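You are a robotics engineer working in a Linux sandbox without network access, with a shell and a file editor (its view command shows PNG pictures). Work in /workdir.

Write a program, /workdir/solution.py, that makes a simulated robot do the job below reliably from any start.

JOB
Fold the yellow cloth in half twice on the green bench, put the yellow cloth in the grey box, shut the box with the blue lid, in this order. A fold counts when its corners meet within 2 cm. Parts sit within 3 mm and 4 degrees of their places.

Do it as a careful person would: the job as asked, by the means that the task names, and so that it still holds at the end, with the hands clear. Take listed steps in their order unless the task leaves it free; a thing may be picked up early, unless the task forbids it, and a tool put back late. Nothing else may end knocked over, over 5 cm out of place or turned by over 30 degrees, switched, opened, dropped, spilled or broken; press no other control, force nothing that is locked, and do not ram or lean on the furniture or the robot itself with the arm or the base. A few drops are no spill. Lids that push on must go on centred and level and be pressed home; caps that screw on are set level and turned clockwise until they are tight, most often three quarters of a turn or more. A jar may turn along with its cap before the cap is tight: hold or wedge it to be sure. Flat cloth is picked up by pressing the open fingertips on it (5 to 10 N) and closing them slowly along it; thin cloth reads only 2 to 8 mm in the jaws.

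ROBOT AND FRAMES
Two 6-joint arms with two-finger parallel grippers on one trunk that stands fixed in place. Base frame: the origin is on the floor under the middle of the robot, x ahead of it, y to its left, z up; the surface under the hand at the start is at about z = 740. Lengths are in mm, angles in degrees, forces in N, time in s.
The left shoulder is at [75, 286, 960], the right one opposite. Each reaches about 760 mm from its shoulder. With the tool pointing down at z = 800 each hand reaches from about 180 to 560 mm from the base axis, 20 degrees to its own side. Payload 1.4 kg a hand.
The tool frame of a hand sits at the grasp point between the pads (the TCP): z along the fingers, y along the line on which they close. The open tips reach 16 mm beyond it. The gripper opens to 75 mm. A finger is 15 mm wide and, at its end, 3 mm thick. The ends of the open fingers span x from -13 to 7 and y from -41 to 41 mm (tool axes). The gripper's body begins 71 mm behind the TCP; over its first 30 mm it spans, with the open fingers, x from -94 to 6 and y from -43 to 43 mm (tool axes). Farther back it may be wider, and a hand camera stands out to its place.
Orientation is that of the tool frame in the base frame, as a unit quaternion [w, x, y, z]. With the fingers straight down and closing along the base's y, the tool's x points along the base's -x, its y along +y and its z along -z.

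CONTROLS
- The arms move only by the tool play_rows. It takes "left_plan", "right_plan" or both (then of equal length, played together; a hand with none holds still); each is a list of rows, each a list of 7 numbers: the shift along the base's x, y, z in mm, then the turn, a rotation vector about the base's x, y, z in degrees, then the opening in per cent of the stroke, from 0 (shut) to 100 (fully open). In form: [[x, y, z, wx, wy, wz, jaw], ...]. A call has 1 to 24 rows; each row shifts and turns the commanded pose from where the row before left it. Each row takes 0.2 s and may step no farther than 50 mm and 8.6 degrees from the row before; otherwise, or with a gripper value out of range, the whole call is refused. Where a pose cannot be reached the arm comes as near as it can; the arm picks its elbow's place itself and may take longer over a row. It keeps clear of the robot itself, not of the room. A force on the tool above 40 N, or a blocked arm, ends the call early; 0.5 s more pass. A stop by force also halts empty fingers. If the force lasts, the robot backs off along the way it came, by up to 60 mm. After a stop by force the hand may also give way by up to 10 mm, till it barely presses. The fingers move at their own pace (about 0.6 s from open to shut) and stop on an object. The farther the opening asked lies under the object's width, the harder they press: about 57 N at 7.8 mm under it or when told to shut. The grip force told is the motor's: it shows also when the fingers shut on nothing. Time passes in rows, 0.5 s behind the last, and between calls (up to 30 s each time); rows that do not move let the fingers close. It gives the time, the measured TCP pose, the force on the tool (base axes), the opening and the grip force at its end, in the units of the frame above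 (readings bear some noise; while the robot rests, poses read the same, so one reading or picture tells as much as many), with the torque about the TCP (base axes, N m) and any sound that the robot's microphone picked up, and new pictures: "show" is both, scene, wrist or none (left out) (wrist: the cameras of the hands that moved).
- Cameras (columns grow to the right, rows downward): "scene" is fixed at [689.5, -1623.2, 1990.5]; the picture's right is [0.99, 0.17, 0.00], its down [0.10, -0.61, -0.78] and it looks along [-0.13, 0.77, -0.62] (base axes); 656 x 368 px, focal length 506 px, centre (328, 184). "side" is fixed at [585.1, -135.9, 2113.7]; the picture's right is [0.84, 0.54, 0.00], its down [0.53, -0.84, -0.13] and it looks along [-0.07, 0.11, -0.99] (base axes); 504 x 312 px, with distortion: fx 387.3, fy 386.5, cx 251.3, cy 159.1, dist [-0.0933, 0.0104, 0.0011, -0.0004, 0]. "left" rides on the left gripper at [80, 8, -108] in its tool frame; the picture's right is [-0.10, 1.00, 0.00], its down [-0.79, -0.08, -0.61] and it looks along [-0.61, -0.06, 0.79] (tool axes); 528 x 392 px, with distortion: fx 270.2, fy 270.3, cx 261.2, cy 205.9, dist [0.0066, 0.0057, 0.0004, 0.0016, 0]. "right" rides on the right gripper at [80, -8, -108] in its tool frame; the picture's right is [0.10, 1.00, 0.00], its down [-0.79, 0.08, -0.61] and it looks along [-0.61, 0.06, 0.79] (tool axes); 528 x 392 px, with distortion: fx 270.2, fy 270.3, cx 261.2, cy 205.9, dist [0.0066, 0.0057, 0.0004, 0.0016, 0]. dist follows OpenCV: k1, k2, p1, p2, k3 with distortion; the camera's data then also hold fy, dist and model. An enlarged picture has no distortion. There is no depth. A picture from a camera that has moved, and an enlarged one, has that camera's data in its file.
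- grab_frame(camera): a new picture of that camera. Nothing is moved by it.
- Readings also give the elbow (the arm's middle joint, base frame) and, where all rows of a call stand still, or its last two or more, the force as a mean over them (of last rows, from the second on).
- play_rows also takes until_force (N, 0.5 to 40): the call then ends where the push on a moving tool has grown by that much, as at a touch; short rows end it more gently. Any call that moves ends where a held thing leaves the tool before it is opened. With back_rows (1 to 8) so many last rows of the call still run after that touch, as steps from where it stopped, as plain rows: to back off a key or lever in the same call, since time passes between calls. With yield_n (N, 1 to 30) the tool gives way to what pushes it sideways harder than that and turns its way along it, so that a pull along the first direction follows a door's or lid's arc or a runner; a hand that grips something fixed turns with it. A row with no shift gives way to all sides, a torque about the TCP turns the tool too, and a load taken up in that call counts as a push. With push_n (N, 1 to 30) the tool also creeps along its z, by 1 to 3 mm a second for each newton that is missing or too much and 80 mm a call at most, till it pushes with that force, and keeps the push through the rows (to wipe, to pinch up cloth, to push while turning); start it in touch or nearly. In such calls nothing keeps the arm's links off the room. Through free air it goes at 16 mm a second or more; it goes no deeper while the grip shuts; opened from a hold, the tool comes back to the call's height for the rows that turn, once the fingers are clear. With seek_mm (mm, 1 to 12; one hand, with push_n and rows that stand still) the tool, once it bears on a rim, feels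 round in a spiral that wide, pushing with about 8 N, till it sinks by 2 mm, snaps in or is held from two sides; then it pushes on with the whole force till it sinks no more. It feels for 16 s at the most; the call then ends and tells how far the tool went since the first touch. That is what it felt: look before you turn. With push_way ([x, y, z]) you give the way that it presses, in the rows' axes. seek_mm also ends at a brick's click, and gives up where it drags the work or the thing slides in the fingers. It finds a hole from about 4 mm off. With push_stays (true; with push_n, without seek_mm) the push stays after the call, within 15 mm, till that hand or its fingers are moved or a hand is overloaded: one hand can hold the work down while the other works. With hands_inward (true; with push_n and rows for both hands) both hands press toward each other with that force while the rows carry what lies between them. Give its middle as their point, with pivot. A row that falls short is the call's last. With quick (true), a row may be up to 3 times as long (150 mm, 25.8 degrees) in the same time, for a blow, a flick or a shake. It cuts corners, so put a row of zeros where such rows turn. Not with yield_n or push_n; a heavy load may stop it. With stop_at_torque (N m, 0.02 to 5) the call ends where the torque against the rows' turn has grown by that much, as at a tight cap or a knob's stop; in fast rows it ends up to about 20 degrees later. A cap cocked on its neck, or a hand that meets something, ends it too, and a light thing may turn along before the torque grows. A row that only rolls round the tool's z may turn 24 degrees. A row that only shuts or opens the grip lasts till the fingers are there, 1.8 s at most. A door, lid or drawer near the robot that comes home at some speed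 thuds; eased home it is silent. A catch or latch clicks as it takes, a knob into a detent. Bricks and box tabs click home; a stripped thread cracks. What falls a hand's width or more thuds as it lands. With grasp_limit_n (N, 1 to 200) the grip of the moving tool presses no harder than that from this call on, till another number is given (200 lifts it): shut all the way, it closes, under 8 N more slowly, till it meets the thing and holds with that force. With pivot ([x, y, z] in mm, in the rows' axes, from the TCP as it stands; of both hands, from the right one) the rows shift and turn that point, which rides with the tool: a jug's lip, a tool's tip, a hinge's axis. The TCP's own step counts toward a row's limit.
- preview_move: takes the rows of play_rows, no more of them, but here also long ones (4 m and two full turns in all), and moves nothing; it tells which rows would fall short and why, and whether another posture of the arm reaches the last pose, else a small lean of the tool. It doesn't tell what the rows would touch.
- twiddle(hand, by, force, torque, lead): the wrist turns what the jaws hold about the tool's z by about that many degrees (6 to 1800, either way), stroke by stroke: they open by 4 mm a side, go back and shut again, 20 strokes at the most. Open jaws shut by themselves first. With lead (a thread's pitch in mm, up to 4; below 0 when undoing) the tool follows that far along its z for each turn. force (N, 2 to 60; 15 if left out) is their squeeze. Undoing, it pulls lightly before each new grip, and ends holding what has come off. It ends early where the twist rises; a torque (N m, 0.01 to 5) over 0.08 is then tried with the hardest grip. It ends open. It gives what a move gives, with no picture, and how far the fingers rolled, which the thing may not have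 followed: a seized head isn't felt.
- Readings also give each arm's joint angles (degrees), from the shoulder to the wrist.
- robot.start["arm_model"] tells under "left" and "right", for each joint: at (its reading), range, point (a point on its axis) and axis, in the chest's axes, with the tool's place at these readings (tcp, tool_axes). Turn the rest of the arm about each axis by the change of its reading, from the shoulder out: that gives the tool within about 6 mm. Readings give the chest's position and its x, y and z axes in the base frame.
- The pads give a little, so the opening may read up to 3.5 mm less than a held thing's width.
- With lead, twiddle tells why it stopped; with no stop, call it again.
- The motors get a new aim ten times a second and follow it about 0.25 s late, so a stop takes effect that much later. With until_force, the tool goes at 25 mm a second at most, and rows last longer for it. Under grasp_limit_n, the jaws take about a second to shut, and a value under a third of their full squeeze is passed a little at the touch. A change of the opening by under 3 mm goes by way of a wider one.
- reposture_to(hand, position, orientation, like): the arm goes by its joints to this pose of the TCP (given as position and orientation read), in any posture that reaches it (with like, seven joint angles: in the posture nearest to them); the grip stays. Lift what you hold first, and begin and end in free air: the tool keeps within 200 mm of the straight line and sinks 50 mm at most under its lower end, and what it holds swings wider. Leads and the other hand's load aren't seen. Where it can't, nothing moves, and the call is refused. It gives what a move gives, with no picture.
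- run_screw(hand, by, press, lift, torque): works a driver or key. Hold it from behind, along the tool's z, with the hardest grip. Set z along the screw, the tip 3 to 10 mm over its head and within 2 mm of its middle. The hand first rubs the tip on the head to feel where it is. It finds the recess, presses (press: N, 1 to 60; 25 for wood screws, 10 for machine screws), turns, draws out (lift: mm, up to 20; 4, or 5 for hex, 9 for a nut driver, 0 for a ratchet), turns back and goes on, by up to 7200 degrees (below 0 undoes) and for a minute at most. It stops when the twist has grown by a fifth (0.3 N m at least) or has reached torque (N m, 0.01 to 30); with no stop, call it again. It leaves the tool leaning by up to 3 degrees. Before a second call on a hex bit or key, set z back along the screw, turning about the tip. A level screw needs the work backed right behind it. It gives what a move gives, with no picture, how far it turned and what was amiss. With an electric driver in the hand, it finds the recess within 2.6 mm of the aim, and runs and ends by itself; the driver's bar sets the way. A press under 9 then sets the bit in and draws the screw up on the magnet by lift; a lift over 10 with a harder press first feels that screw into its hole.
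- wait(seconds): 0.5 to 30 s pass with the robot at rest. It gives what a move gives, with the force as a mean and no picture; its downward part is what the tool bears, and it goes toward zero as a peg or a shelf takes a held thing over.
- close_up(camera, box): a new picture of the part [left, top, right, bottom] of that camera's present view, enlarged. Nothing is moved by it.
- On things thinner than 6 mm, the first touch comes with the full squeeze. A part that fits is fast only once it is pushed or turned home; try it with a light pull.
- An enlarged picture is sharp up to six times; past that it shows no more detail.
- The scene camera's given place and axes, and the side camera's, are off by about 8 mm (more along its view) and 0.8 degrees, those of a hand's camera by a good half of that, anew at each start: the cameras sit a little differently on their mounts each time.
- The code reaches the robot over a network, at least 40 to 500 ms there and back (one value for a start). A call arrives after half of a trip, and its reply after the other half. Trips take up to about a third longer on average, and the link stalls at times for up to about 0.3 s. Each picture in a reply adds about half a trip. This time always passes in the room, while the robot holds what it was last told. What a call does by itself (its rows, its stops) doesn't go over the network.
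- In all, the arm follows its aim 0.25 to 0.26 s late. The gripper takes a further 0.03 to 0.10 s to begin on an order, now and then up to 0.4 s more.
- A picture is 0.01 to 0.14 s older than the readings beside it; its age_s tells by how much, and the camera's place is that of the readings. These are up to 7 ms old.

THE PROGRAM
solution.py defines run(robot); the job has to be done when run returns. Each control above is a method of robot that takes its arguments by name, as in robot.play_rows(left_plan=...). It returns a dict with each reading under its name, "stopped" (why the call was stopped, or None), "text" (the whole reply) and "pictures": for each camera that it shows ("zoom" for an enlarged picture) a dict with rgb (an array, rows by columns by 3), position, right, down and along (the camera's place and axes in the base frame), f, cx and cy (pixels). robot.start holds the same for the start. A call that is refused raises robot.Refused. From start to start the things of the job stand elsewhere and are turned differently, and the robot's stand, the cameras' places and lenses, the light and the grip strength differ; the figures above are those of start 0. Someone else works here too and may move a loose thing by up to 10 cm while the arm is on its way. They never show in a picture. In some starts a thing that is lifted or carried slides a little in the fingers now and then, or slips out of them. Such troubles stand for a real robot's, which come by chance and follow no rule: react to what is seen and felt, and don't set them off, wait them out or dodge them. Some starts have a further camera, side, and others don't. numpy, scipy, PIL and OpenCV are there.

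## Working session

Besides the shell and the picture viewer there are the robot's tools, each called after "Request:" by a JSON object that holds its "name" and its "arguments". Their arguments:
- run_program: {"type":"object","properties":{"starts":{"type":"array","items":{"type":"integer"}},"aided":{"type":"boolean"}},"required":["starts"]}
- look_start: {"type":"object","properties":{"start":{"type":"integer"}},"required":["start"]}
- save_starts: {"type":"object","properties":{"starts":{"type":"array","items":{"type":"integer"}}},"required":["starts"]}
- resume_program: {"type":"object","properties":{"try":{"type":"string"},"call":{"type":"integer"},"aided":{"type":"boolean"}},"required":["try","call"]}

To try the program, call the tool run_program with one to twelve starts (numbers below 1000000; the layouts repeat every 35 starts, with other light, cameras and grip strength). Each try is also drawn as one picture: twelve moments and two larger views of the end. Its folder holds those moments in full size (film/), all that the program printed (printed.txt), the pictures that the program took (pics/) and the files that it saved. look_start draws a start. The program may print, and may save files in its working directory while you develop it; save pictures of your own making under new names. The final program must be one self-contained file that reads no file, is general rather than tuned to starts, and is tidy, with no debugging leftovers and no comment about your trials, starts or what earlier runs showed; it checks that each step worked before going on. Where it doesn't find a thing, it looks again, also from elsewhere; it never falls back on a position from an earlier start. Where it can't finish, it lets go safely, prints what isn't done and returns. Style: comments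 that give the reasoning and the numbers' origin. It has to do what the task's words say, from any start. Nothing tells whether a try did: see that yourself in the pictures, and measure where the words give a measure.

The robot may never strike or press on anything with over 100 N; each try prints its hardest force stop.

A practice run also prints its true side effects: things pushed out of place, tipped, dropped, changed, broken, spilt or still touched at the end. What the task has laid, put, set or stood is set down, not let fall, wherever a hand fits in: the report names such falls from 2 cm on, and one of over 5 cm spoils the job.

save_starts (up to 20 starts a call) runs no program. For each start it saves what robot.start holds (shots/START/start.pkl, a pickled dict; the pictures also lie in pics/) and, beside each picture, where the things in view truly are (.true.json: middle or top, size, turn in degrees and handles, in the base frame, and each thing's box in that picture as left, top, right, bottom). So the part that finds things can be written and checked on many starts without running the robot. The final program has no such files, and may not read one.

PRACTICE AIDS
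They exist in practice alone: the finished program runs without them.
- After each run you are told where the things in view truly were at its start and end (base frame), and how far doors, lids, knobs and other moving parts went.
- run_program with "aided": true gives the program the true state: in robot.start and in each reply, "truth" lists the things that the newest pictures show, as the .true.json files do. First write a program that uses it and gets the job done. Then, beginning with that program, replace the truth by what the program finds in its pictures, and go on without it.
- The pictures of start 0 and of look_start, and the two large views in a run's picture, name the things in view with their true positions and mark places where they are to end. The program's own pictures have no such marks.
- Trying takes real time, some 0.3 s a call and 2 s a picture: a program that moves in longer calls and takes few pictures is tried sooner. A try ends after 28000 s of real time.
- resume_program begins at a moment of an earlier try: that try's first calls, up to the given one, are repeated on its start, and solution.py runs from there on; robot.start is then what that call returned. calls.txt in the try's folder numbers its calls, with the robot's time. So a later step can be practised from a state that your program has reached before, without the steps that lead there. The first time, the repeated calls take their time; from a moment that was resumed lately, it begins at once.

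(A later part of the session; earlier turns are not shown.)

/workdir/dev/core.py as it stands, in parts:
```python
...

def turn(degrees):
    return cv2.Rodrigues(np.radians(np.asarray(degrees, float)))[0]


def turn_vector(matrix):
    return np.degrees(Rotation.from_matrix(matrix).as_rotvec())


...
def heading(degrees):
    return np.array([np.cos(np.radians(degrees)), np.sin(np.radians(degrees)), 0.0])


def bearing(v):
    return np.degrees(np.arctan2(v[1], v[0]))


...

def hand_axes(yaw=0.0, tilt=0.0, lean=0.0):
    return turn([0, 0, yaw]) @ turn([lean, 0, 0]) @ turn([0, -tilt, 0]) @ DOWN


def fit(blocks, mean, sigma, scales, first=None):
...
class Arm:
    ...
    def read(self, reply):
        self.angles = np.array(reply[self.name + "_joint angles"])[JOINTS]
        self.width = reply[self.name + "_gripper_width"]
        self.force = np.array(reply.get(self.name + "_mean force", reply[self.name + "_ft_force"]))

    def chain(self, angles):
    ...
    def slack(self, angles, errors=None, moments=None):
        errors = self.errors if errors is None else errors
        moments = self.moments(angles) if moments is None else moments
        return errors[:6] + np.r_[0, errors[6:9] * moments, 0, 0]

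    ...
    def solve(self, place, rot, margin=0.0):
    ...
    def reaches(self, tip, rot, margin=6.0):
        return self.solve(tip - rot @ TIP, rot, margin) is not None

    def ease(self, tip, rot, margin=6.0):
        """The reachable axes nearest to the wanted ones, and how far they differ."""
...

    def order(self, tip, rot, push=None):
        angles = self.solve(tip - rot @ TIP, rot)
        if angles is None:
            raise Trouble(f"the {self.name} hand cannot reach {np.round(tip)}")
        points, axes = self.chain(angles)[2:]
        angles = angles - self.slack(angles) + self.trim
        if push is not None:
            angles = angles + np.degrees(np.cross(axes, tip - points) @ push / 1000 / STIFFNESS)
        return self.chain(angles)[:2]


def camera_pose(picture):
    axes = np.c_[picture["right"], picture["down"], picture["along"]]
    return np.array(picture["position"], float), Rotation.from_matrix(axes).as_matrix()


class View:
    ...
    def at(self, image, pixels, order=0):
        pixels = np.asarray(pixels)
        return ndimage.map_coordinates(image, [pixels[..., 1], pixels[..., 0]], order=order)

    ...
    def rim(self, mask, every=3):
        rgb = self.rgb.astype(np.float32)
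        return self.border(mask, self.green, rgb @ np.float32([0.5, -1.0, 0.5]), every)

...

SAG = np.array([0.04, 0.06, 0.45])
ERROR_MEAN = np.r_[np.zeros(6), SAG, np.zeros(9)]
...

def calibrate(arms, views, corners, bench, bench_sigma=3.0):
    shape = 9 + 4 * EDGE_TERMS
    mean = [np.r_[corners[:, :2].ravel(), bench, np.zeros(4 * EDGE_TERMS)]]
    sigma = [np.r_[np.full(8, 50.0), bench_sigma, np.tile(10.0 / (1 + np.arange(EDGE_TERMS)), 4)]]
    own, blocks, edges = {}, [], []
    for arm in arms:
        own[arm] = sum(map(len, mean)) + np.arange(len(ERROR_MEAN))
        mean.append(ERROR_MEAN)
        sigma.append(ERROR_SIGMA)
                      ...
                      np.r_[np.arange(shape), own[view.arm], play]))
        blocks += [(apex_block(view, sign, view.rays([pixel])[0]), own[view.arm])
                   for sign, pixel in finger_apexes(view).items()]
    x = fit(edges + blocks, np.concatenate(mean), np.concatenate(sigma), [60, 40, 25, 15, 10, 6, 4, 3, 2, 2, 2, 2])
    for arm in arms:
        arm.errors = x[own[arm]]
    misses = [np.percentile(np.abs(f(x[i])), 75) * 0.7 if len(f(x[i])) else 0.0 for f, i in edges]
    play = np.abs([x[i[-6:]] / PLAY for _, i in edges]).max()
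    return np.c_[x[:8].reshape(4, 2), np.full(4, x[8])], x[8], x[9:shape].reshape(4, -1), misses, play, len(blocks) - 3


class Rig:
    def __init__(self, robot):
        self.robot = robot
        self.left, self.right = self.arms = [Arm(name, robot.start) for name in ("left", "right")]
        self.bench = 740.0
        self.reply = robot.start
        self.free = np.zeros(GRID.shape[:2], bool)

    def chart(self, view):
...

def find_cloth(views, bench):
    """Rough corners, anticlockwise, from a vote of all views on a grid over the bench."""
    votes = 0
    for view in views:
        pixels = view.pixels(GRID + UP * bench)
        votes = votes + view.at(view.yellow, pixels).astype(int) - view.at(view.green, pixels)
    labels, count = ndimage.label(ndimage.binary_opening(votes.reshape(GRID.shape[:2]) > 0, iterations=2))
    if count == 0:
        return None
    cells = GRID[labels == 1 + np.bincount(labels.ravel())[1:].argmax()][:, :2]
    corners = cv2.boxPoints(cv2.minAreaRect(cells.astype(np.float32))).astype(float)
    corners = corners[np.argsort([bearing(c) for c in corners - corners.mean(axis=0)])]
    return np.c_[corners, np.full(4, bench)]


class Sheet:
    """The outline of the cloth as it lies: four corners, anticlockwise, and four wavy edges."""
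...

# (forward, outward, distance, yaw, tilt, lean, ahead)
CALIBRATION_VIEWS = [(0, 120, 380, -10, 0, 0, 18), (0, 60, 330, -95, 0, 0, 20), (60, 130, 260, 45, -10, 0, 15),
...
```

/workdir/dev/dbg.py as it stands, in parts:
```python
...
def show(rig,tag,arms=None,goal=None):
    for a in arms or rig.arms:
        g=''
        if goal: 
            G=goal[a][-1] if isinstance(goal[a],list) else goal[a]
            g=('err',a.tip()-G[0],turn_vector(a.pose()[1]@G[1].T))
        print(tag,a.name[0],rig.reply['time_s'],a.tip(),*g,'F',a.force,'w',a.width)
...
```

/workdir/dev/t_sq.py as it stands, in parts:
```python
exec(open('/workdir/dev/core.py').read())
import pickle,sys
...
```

```bash
cd /workdir; mkdir -p src; cat > src/a_base.py <<'EOF'
import math
import re
from collections import namedtuple

import cv2
import numpy as np
from scipy import ndimage
from scipy.spatial.transform import Rotation

UP = np.array([0.0, 0.0, 1.0])
AHEAD = np.array([1.0, 0.0, 0.0])
DOWN = np.diag([-1.0, 1.0, -1.0])
JOINTS = [0, 1, 3, 4, 5, 6]
STROKE = 75.0
EMPTY = 0.8
TIP = np.array([4.0, 0.0, 16.0])
APEX = np.array([7.0, 38.5, 14.0])
STIFFNESS = np.array([80.0, 80.0, 80.0, 10.0, 10.0, 10.0])
ERROR_MEAN = np.r_[np.zeros(6), 0.04, 0.06, 0.45, np.zeros(9)]
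ERROR_SIGMA = np.r_[1.5, 1.5, 1.5, 3, 3, 3, 0.03, 0.04, 0.2, 4, 4, 8, 0.5, 0.5, 0.5, 15, 15, 15]
PLAY = np.array([0.2, 0.15, 0.15, 0.25, 0.25, 0.3])
EASINGS = sorted((math.hypot(tilt, twist), tilt, twist) for tilt in range(0, 55, 5) for twist in range(0, 40, 6))
EDGE_TERMS = 5
CELL = 4.0
GRID = np.stack(np.meshgrid(np.arange(140, 900, CELL), np.arange(-640, 640, CELL), 0.0, indexing="ij"), -1)[:, :, 0]

Slab = namedtuple("Slab", "name colour half radius depth top")
LID = Slab("lid", "blue", 102.0, 10.0, 3.0, 9.0)
BOX = Slab("box", "grey", 100.0, 9.0, 45.0, 45.0)


class Trouble(Exception):
    """A step did not work."""


EOF
python3 - <<'EOF'
s=open('/workdir/dev/core.py').read()
a=s[s.index("def turn(degrees):"):s.index("SAG = np.array")]
cal=s[s.index("def calibrate("):s.index("class Rig:")]
sheet=s[s.index("def find_cloth("):s.index("# (forward, outward")]
open('/workdir/src/a_base.py','a').write(a+sheet+cal)
EOF
cat >> src/a_base.py <<'EOF'
def spot_slab(views, slab, height):
    """Rough pose of the box or lid: a square of its colour with green all round it."""
    inside, green, count = 0.0, 0.0, 1e-6
    for view in views:
        pixels = view.pixels(GRID + UP * height)
        own = view.at(view.grey | view.yellow if slab is BOX else view.blue, pixels)
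        bare = view.at(view.green, pixels)
        inside, green, count = inside + own, green + bare, count + (own | bare)
    seen = (count > 0.5).reshape(GRID.shape[:2])
    inside, green = ((share / count).reshape(GRID.shape[:2]).astype(np.float32) for share in (inside, green))
    reach = np.arange(-38, 39) * CELL
    offsets = np.stack(np.meshgrid(reach, reach, 0.0, indexing="ij"), -1)[:, :, 0]
    best = 0.0, None
    for yaw in range(-42, 48, 6):
        out = np.abs(offsets @ turn(UP * yaw)).max(axis=-1) - slab.half
        core, ring = ((zone / zone.sum()).astype(np.float32) for zone in (out < -2, (out > 2) & (out < 18)))
        score = cv2.filter2D(inside, -1, core, borderType=cv2.BORDER_CONSTANT) * cv2.filter2D(
            green + 0.4 * ~seen, -1, ring, borderType=cv2.BORDER_CONSTANT)
        if score.max() > best[0]:
            best = score.max(), (GRID.reshape(-1, 3)[score.argmax()] + UP * height, turn(UP * yaw))
    note("spot", slab.name, best[0], best[1] and (best[1][0], bearing(best[1][1][:, 0])))  #D
    return best[1] if best[0] > 0.3 else None


def trace_slab(views, slab, guess, sigma, gate=25.0):
    """Fits the silhouette; gives the pose and how many of the four sides were seen to fit."""
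    rays = [view.rays(view.rim(getattr(view, slab.colour))) @ view.axes.T for view in views]
    eyes = np.vstack([np.tile(view.place, (len(own), 1)) for view, own in zip(views, rays)])
    rays = np.vstack(rays)
    steep = rays[:, 2] < -0.3
    eyes, rays = eyes[steep], rays[steep]

    def pose(x):
        return guess[0] + x[:3], turn(x[3:]) @ guess[1]

    def grazes(x):
        place, rot = pose(x)
        start, way = (eyes - place) @ rot, rays @ rot
        depth = (np.linspace(0, -slab.depth, 2 + int(slab.depth / 6)) - start[:, 2:]) / way[:, 2:]
        points = start[:, None, :2] + way[:, None, :2] * depth[..., None]
        corner = np.abs(points) - (slab.half - slab.radius)
        out = np.linalg.norm(np.maximum(corner, 0), axis=-1) + np.minimum(corner.max(axis=-1), 0) - slab.radius
        return out.min(axis=1), points[np.arange(len(out)), out.argmin(axis=1)]

    near = np.abs(grazes(np.zeros(6))[0]) < gate
    eyes, rays = eyes[near], rays[near]
    x = fit([(lambda x: grazes(x)[0], np.arange(6))], np.zeros(6), sigma, [15, 10, 6, 3, 2, 1, 1, 0.7])
    out, points = grazes(x)
    points = points[np.abs(out) < 1.5]
    sides = np.bincount(np.round(np.arctan2(points[:, 1], points[:, 0]) / (np.pi / 2)).astype(int) % 4, minlength=4)
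    note("trace", slab.name, pose(x)[0], turn_vector(pose(x)[1]), sides, len(out), np.round(np.median(np.abs(out)), 2) if len(out) else None)  #D
    return pose(x), int((sides >= 10).sum())


def between(a, b, t):
    return a[0] + t * (b[0] - a[0]), turn(t * turn_vector(b[1] @ a[1].T)) @ a[1]


def viewpoint(arm, target, distance, yaw, tilt=0.0, ahead=22.0):
    """A pose from which the hand camera sees the target, `ahead` degrees off the tool's z."""
    for extra in range(0, 60, 5):
        rot = turn(heading(bearing(target - arm.base) - 90) * extra) @ hand_axes(yaw, tilt)
        sight = rot @ [-np.sin(np.radians(ahead)), 0, np.cos(np.radians(ahead))]
        tip = target - distance * sight + rot @ (TIP - arm.mount[0])
        if arm.reaches(tip, rot):
            return tip, rot
    return None


class Rig:
    def __init__(self, robot):
        self.robot = robot
        self.left, self.right = self.arms = [Arm(name, robot.start) for name in ("left", "right")]
        self.fixed = [name for name in ("scene", "side") if name in robot.start["pictures"]]
        self.bench = 740.0
        self.reply = robot.start
        self.free = np.zeros(GRID.shape[:2], bool)

    def play(self, commands, jaws=None, **options):
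        """commands: arm -> list of commanded poses, one for each row."""
        count, done = len(next(iter(commands.values()))), 0
        while done < count:
            part, plans = range(done, min(done + 24, count)), {}
            for arm, poses in commands.items():
                rows = plans[arm.name + "_plan"] = []
                for k in part:
                    arm.jaw = arm.jaw if jaws is None else jaws[k]
                    step = np.r_[poses[k][0] - arm.command[0], turn_vector(poses[k][1] @ arm.command[1].T)]
                    step /= max(1.0, np.linalg.norm(step[:3]) / 49, np.linalg.norm(step[3:]) / 8.5)
                    rows.append([*step.tolist(), float(np.clip(100 * arm.jaw / STROKE, 0, 100))])
                    arm.command = arm.command[0] + step[:3], turn(step[3:]) @ arm.command[1]
            self.reply = self.robot.play_rows(**plans, **options)
            for arm in self.arms:
                arm.read(self.reply)
            stopped, done = self.reply["stopped"] or "", part.stop
            if stopped or "out of reach" in self.reply["text"]:
                note("STOPPED", self.reply["time_s"], stopped, [k for k in self.reply["text"].split("\n") if "out of reach" in k], [a.width for a in commands])  #D
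                for arm in commands:
                    arm.command = arm.chain(arm.angles)[:2]
                row = re.search(r"row (\d+)", stopped)
                if not (row and "left the tool" in stopped and all(arm.width > EMPTY for arm in commands)):
                    return False
                done = min(part.start + int(row.group(1)), count - 1)
        return True

    def follow(self, tracks, speed, jaw=None, **options):
        """tracks: arm -> commanded poses to pass through; speed in mm/s."""
        tracks = {arm: [arm.command] + list(track) for arm, track in tracks.items()}
        cost = np.max([[max(np.linalg.norm(b[0] - a[0]) / (0.2 * speed),
                            np.linalg.norm(turn_vector(b[1] @ a[1].T)) / min(8.0, 0.1 * speed), 1e-6)
                        for a, b in zip(track, track[1:])] for track in tracks.values()], axis=0)
        marks = np.r_[0, np.cumsum(cost)]
        pace = np.ones(int(np.ceil(marks[-1])) + 1)
        pace[0] = pace[-1] = 0.5
        where = np.interp(np.cumsum(pace) / pace.sum() * marks[-1], marks, np.arange(len(marks)))
        legs = np.minimum(where.astype(int), len(cost) - 1)
        commands = {arm: [between(track[k], track[k + 1], w - k) for k, w in zip(legs, where)]
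                    for arm, track in tracks.items()}
        return self.play(commands, None if jaw is None else [jaw] * len(where), **options)

    def move(self, stations, speed=100.0, jaw=None):
        """stations: a list of dicts arm -> (tip, axes), passed in straight lines."""
        if not self.follow({arm: [arm.order(*poses[arm]) for poses in stations] for arm in stations[0]}, speed, jaw):
            raise Trouble("a move was cut short")

    def travel(self, goals, jaw=None):
        tracks = {}
        for arm, (tip, rot) in goals.items():
            arm.trim = np.zeros(6)
            goal = arm.aim(tip, rot)
            track = [arm.chain(arm.angles + t * (goal - arm.angles))[:2] for t in np.linspace(0, 1, 9)]
            floor = min(track[0][0][2], track[-1][0][2])
            tracks[arm] = [(place + UP * max(0.0, floor - place[2]), axes) for place, axes in track[1:]]
        return self.follow(tracks, 220.0, jaw)

    def settle(self, poses, tolerance=1.0):
        for _ in range(3):
            off = {arm: pose for arm, pose in poses.items()
                   if np.linalg.norm((arm.tip() - pose[0]) * [1, 1, 0.5]) > tolerance
                   or np.linalg.norm(turn_vector(arm.pose()[1] @ pose[1].T)) > 0.5 * tolerance}
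            if not off:
                break
            for arm, pose in off.items():
                arm.trim = np.clip(arm.trim + 0.8 * (arm.aim(*pose) - arm.angles), -2, 2)
            self.play({arm: [arm.order(*pose)] * 2 for arm, pose in off.items()})
        show(self, "settled", list(poses), poses)  #D

    def press(self, poses, force):
        tracks = {arm: [arm.order(tip - UP, rot), arm.order(tip, rot, -force * UP)] for arm, (tip, rot) in poses.items()}
        if not self.follow(tracks, 40.0):
            raise Trouble("the hand met something on its way down")

    def hold(self, arms, jaws):
        return self.play({arm: [arm.command] * len(jaws) for arm in arms}, jaws)

    def home(self, arm):
        return np.array([280.0, arm.side * 330.0, self.bench + 220]), hand_axes()

    def look(self, arm):
        return View(self.robot.grab_frame(camera=arm.name)["pictures"][arm.name], arm)

    def look_fixed(self):
        return [View(self.robot.grab_frame(camera=name)["pictures"][name]) for name in self.fixed]

    def chart(self, views):
        free, taken = False, False
        for view in views:
            pixels = view.pixels(GRID + UP * self.bench)
            free = free | view.at(view.green | view.yellow, pixels)
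            taken = taken | view.at(view.blue | view.grey, pixels)
        self.free = np.where(free | taken, free, self.free.ravel()).reshape(self.free.shape)

    def room(self):
        """A function: how far points lie inside the free part of the bench (below 0: outside)."""
        free = ndimage.binary_closing(self.free, iterations=2)
        depth = CELL * (ndimage.distance_transform_edt(free) - ndimage.distance_transform_edt(~free))
        return lambda points: ndimage.map_coordinates(depth, ((points - GRID[0, 0])[:, :2] / CELL).T, order=1, mode="nearest")


def eased(poses):
    return {arm: (tip, arm.ease(tip, rot)[0]) for arm, (tip, rot) in poses.items()}


def shifted(poses, shift):
    return {arm: (tip + shift, rot) for arm, (tip, rot) in poses.items()}


def raised(poses, height):
    return eased(shifted(poses, UP * height))


EOF
python3 - <<'EOF'
p='/workdir/src/a_base.py'
s=open(p).read()
old=s[s.index("    def order(self, tip"):s.index("def camera_pose")]
new='''    def aim(self, tip, rot):
        angles = self.solve(tip - rot @ TIP, rot)
        if angles is None:
            raise Trouble(f"the {self.name} hand cannot reach {np.round(tip)}")
        return angles - self.slack(angles)

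    def order(self, tip, rot, push=None):
        angles = self.aim(tip, rot)
        if push is not None:
            points, axes = self.chain(angles)[2:]
            angles = angles + np.degrees(np.cross(axes, tip - points) @ push / 1000 / STIFFNESS)
        return self.chain(angles + self.trim)[:2]


'''
s=s.replace(old,new)
s=s.replace('''def hand_axes(yaw=0.0, tilt=0.0, lean=0.0):
    return turn([0, 0, yaw]) @ turn([lean, 0, 0]) @ turn([0, -tilt, 0]) @ DOWN''','''def hand_axes(yaw=0.0, tilt=0.0):
    return turn([0, 0, yaw]) @ turn([0, -tilt, 0]) @ DOWN''')
s=s.replace('''    return np.c_[x[:8].reshape(4, 2), np.full(4, x[8])], x[8], x[9:shape].reshape(4, -1), misses, play, len(blocks) - 3''','''    note("calibrate", x[8], np.round(misses, 2).tolist(), play, len(blocks) - 3)  #D
    return Sheet(np.c_[x[:8].reshape(4, 2), np.full(4, x[8])], x[9:shape].reshape(4, -1)), max(misses) < 1.5 and play < 4''')
open(p,'w').write(s)
EOF
grep -n "def \|^class " src/a_base.py | head -80; grep -h "misses\|play" runs/00[5-9]*/log.txt | head
```

```text
32:class Trouble(Exception):
36:def turn(degrees):
40:def turn_vector(matrix):
44:def unit(v):
48:def heading(degrees):
52:def bearing(v):
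56:def wrap(degrees, period=360.0):
60:def hand_axes(yaw=0.0, tilt=0.0):
64:def fit(blocks, mean, sigma, scales, first=None):
82:class Arm:
83:    def __init__(self, name, start):
108:    def read(self, reply):
113:    def chain(self, angles):
122:    def moments(self, angles):
128:    def slack(self, angles, errors=None, moments=None):
133:    def pose(self):
137:    def tip(self):
141:    def lens(self, errors=None):
145:    def camera(self, angles, errors=None, moments=None, play=0.0):
151:    def solve(self, place, rot, margin=0.0):
173:    def reaches(self, tip, rot, margin=6.0):
176:    def ease(self, tip, rot, margin=6.0):
186:    def aim(self, tip, rot):
192:    def order(self, tip, rot, push=None):
200:def camera_pose(picture):
205:class View:
206:    def __init__(self, picture, arm=None):
222:    def rays(self, pixels):
228:    def on_level(self, pixels, z):
232:    def pixels(self, points):
244:    def at(self, image, pixels, order=0):
248:    def border(self, mask, outside, shade, every=5):
268:    def yellowness(self):
271:    def rim(self, mask, every=3):
275:    def cloth_border(self, every=5):
279:def finger_apexes(view):
306:def outline_miss(points, corners, bows):
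321:def find_cloth(views, bench):
336:class Sheet:
339:    def __init__(self, corners, bows):
346:    def facing(self, way):
349:    def on_edge(self, k, share=0.5):
354:def trace_sheet(views, bench, thickness, guess=None):
371:    def miss(x):
381:def calibrate(arms, views, corners, bench, bench_sigma=3.0):
391:    def edge_block(view, rays, moments):
394:        def miss(x):
407:    def apex_block(view, sign, ray):
408:        def miss(x):
414:    def square(x):
418:    def anchor_block(arm):
443:def spot_slab(views, slab, height):
467:def trace_slab(views, slab, guess, sigma, gate=25.0):
475:    def pose(x):
478:    def grazes(x):
497:def between(a, b, t):
501:def viewpoint(arm, target, distance, yaw, tilt=0.0, ahead=22.0):
512:class Rig:
513:    def __init__(self, robot):
521:    def play(self, commands, jaws=None, **options):
548:    def follow(self, tracks, speed, jaw=None, **options):
563:    def move(self, stations, speed=100.0, jaw=None):
568:    def travel(self, goals, jaw=None):
578:    def settle(self, poses, tolerance=1.0):
590:    def press(self, poses, force):
595:    def hold(self, arms, jaws):
598:    def home(self, arm):
601:    def look(self, arm):
604:    def look_fixed(self):
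607:    def chart(self, views):
615:    def room(self):
622:def eased(poses):
626:def shifted(poses, shift):
630:def raised(poses, height):
```

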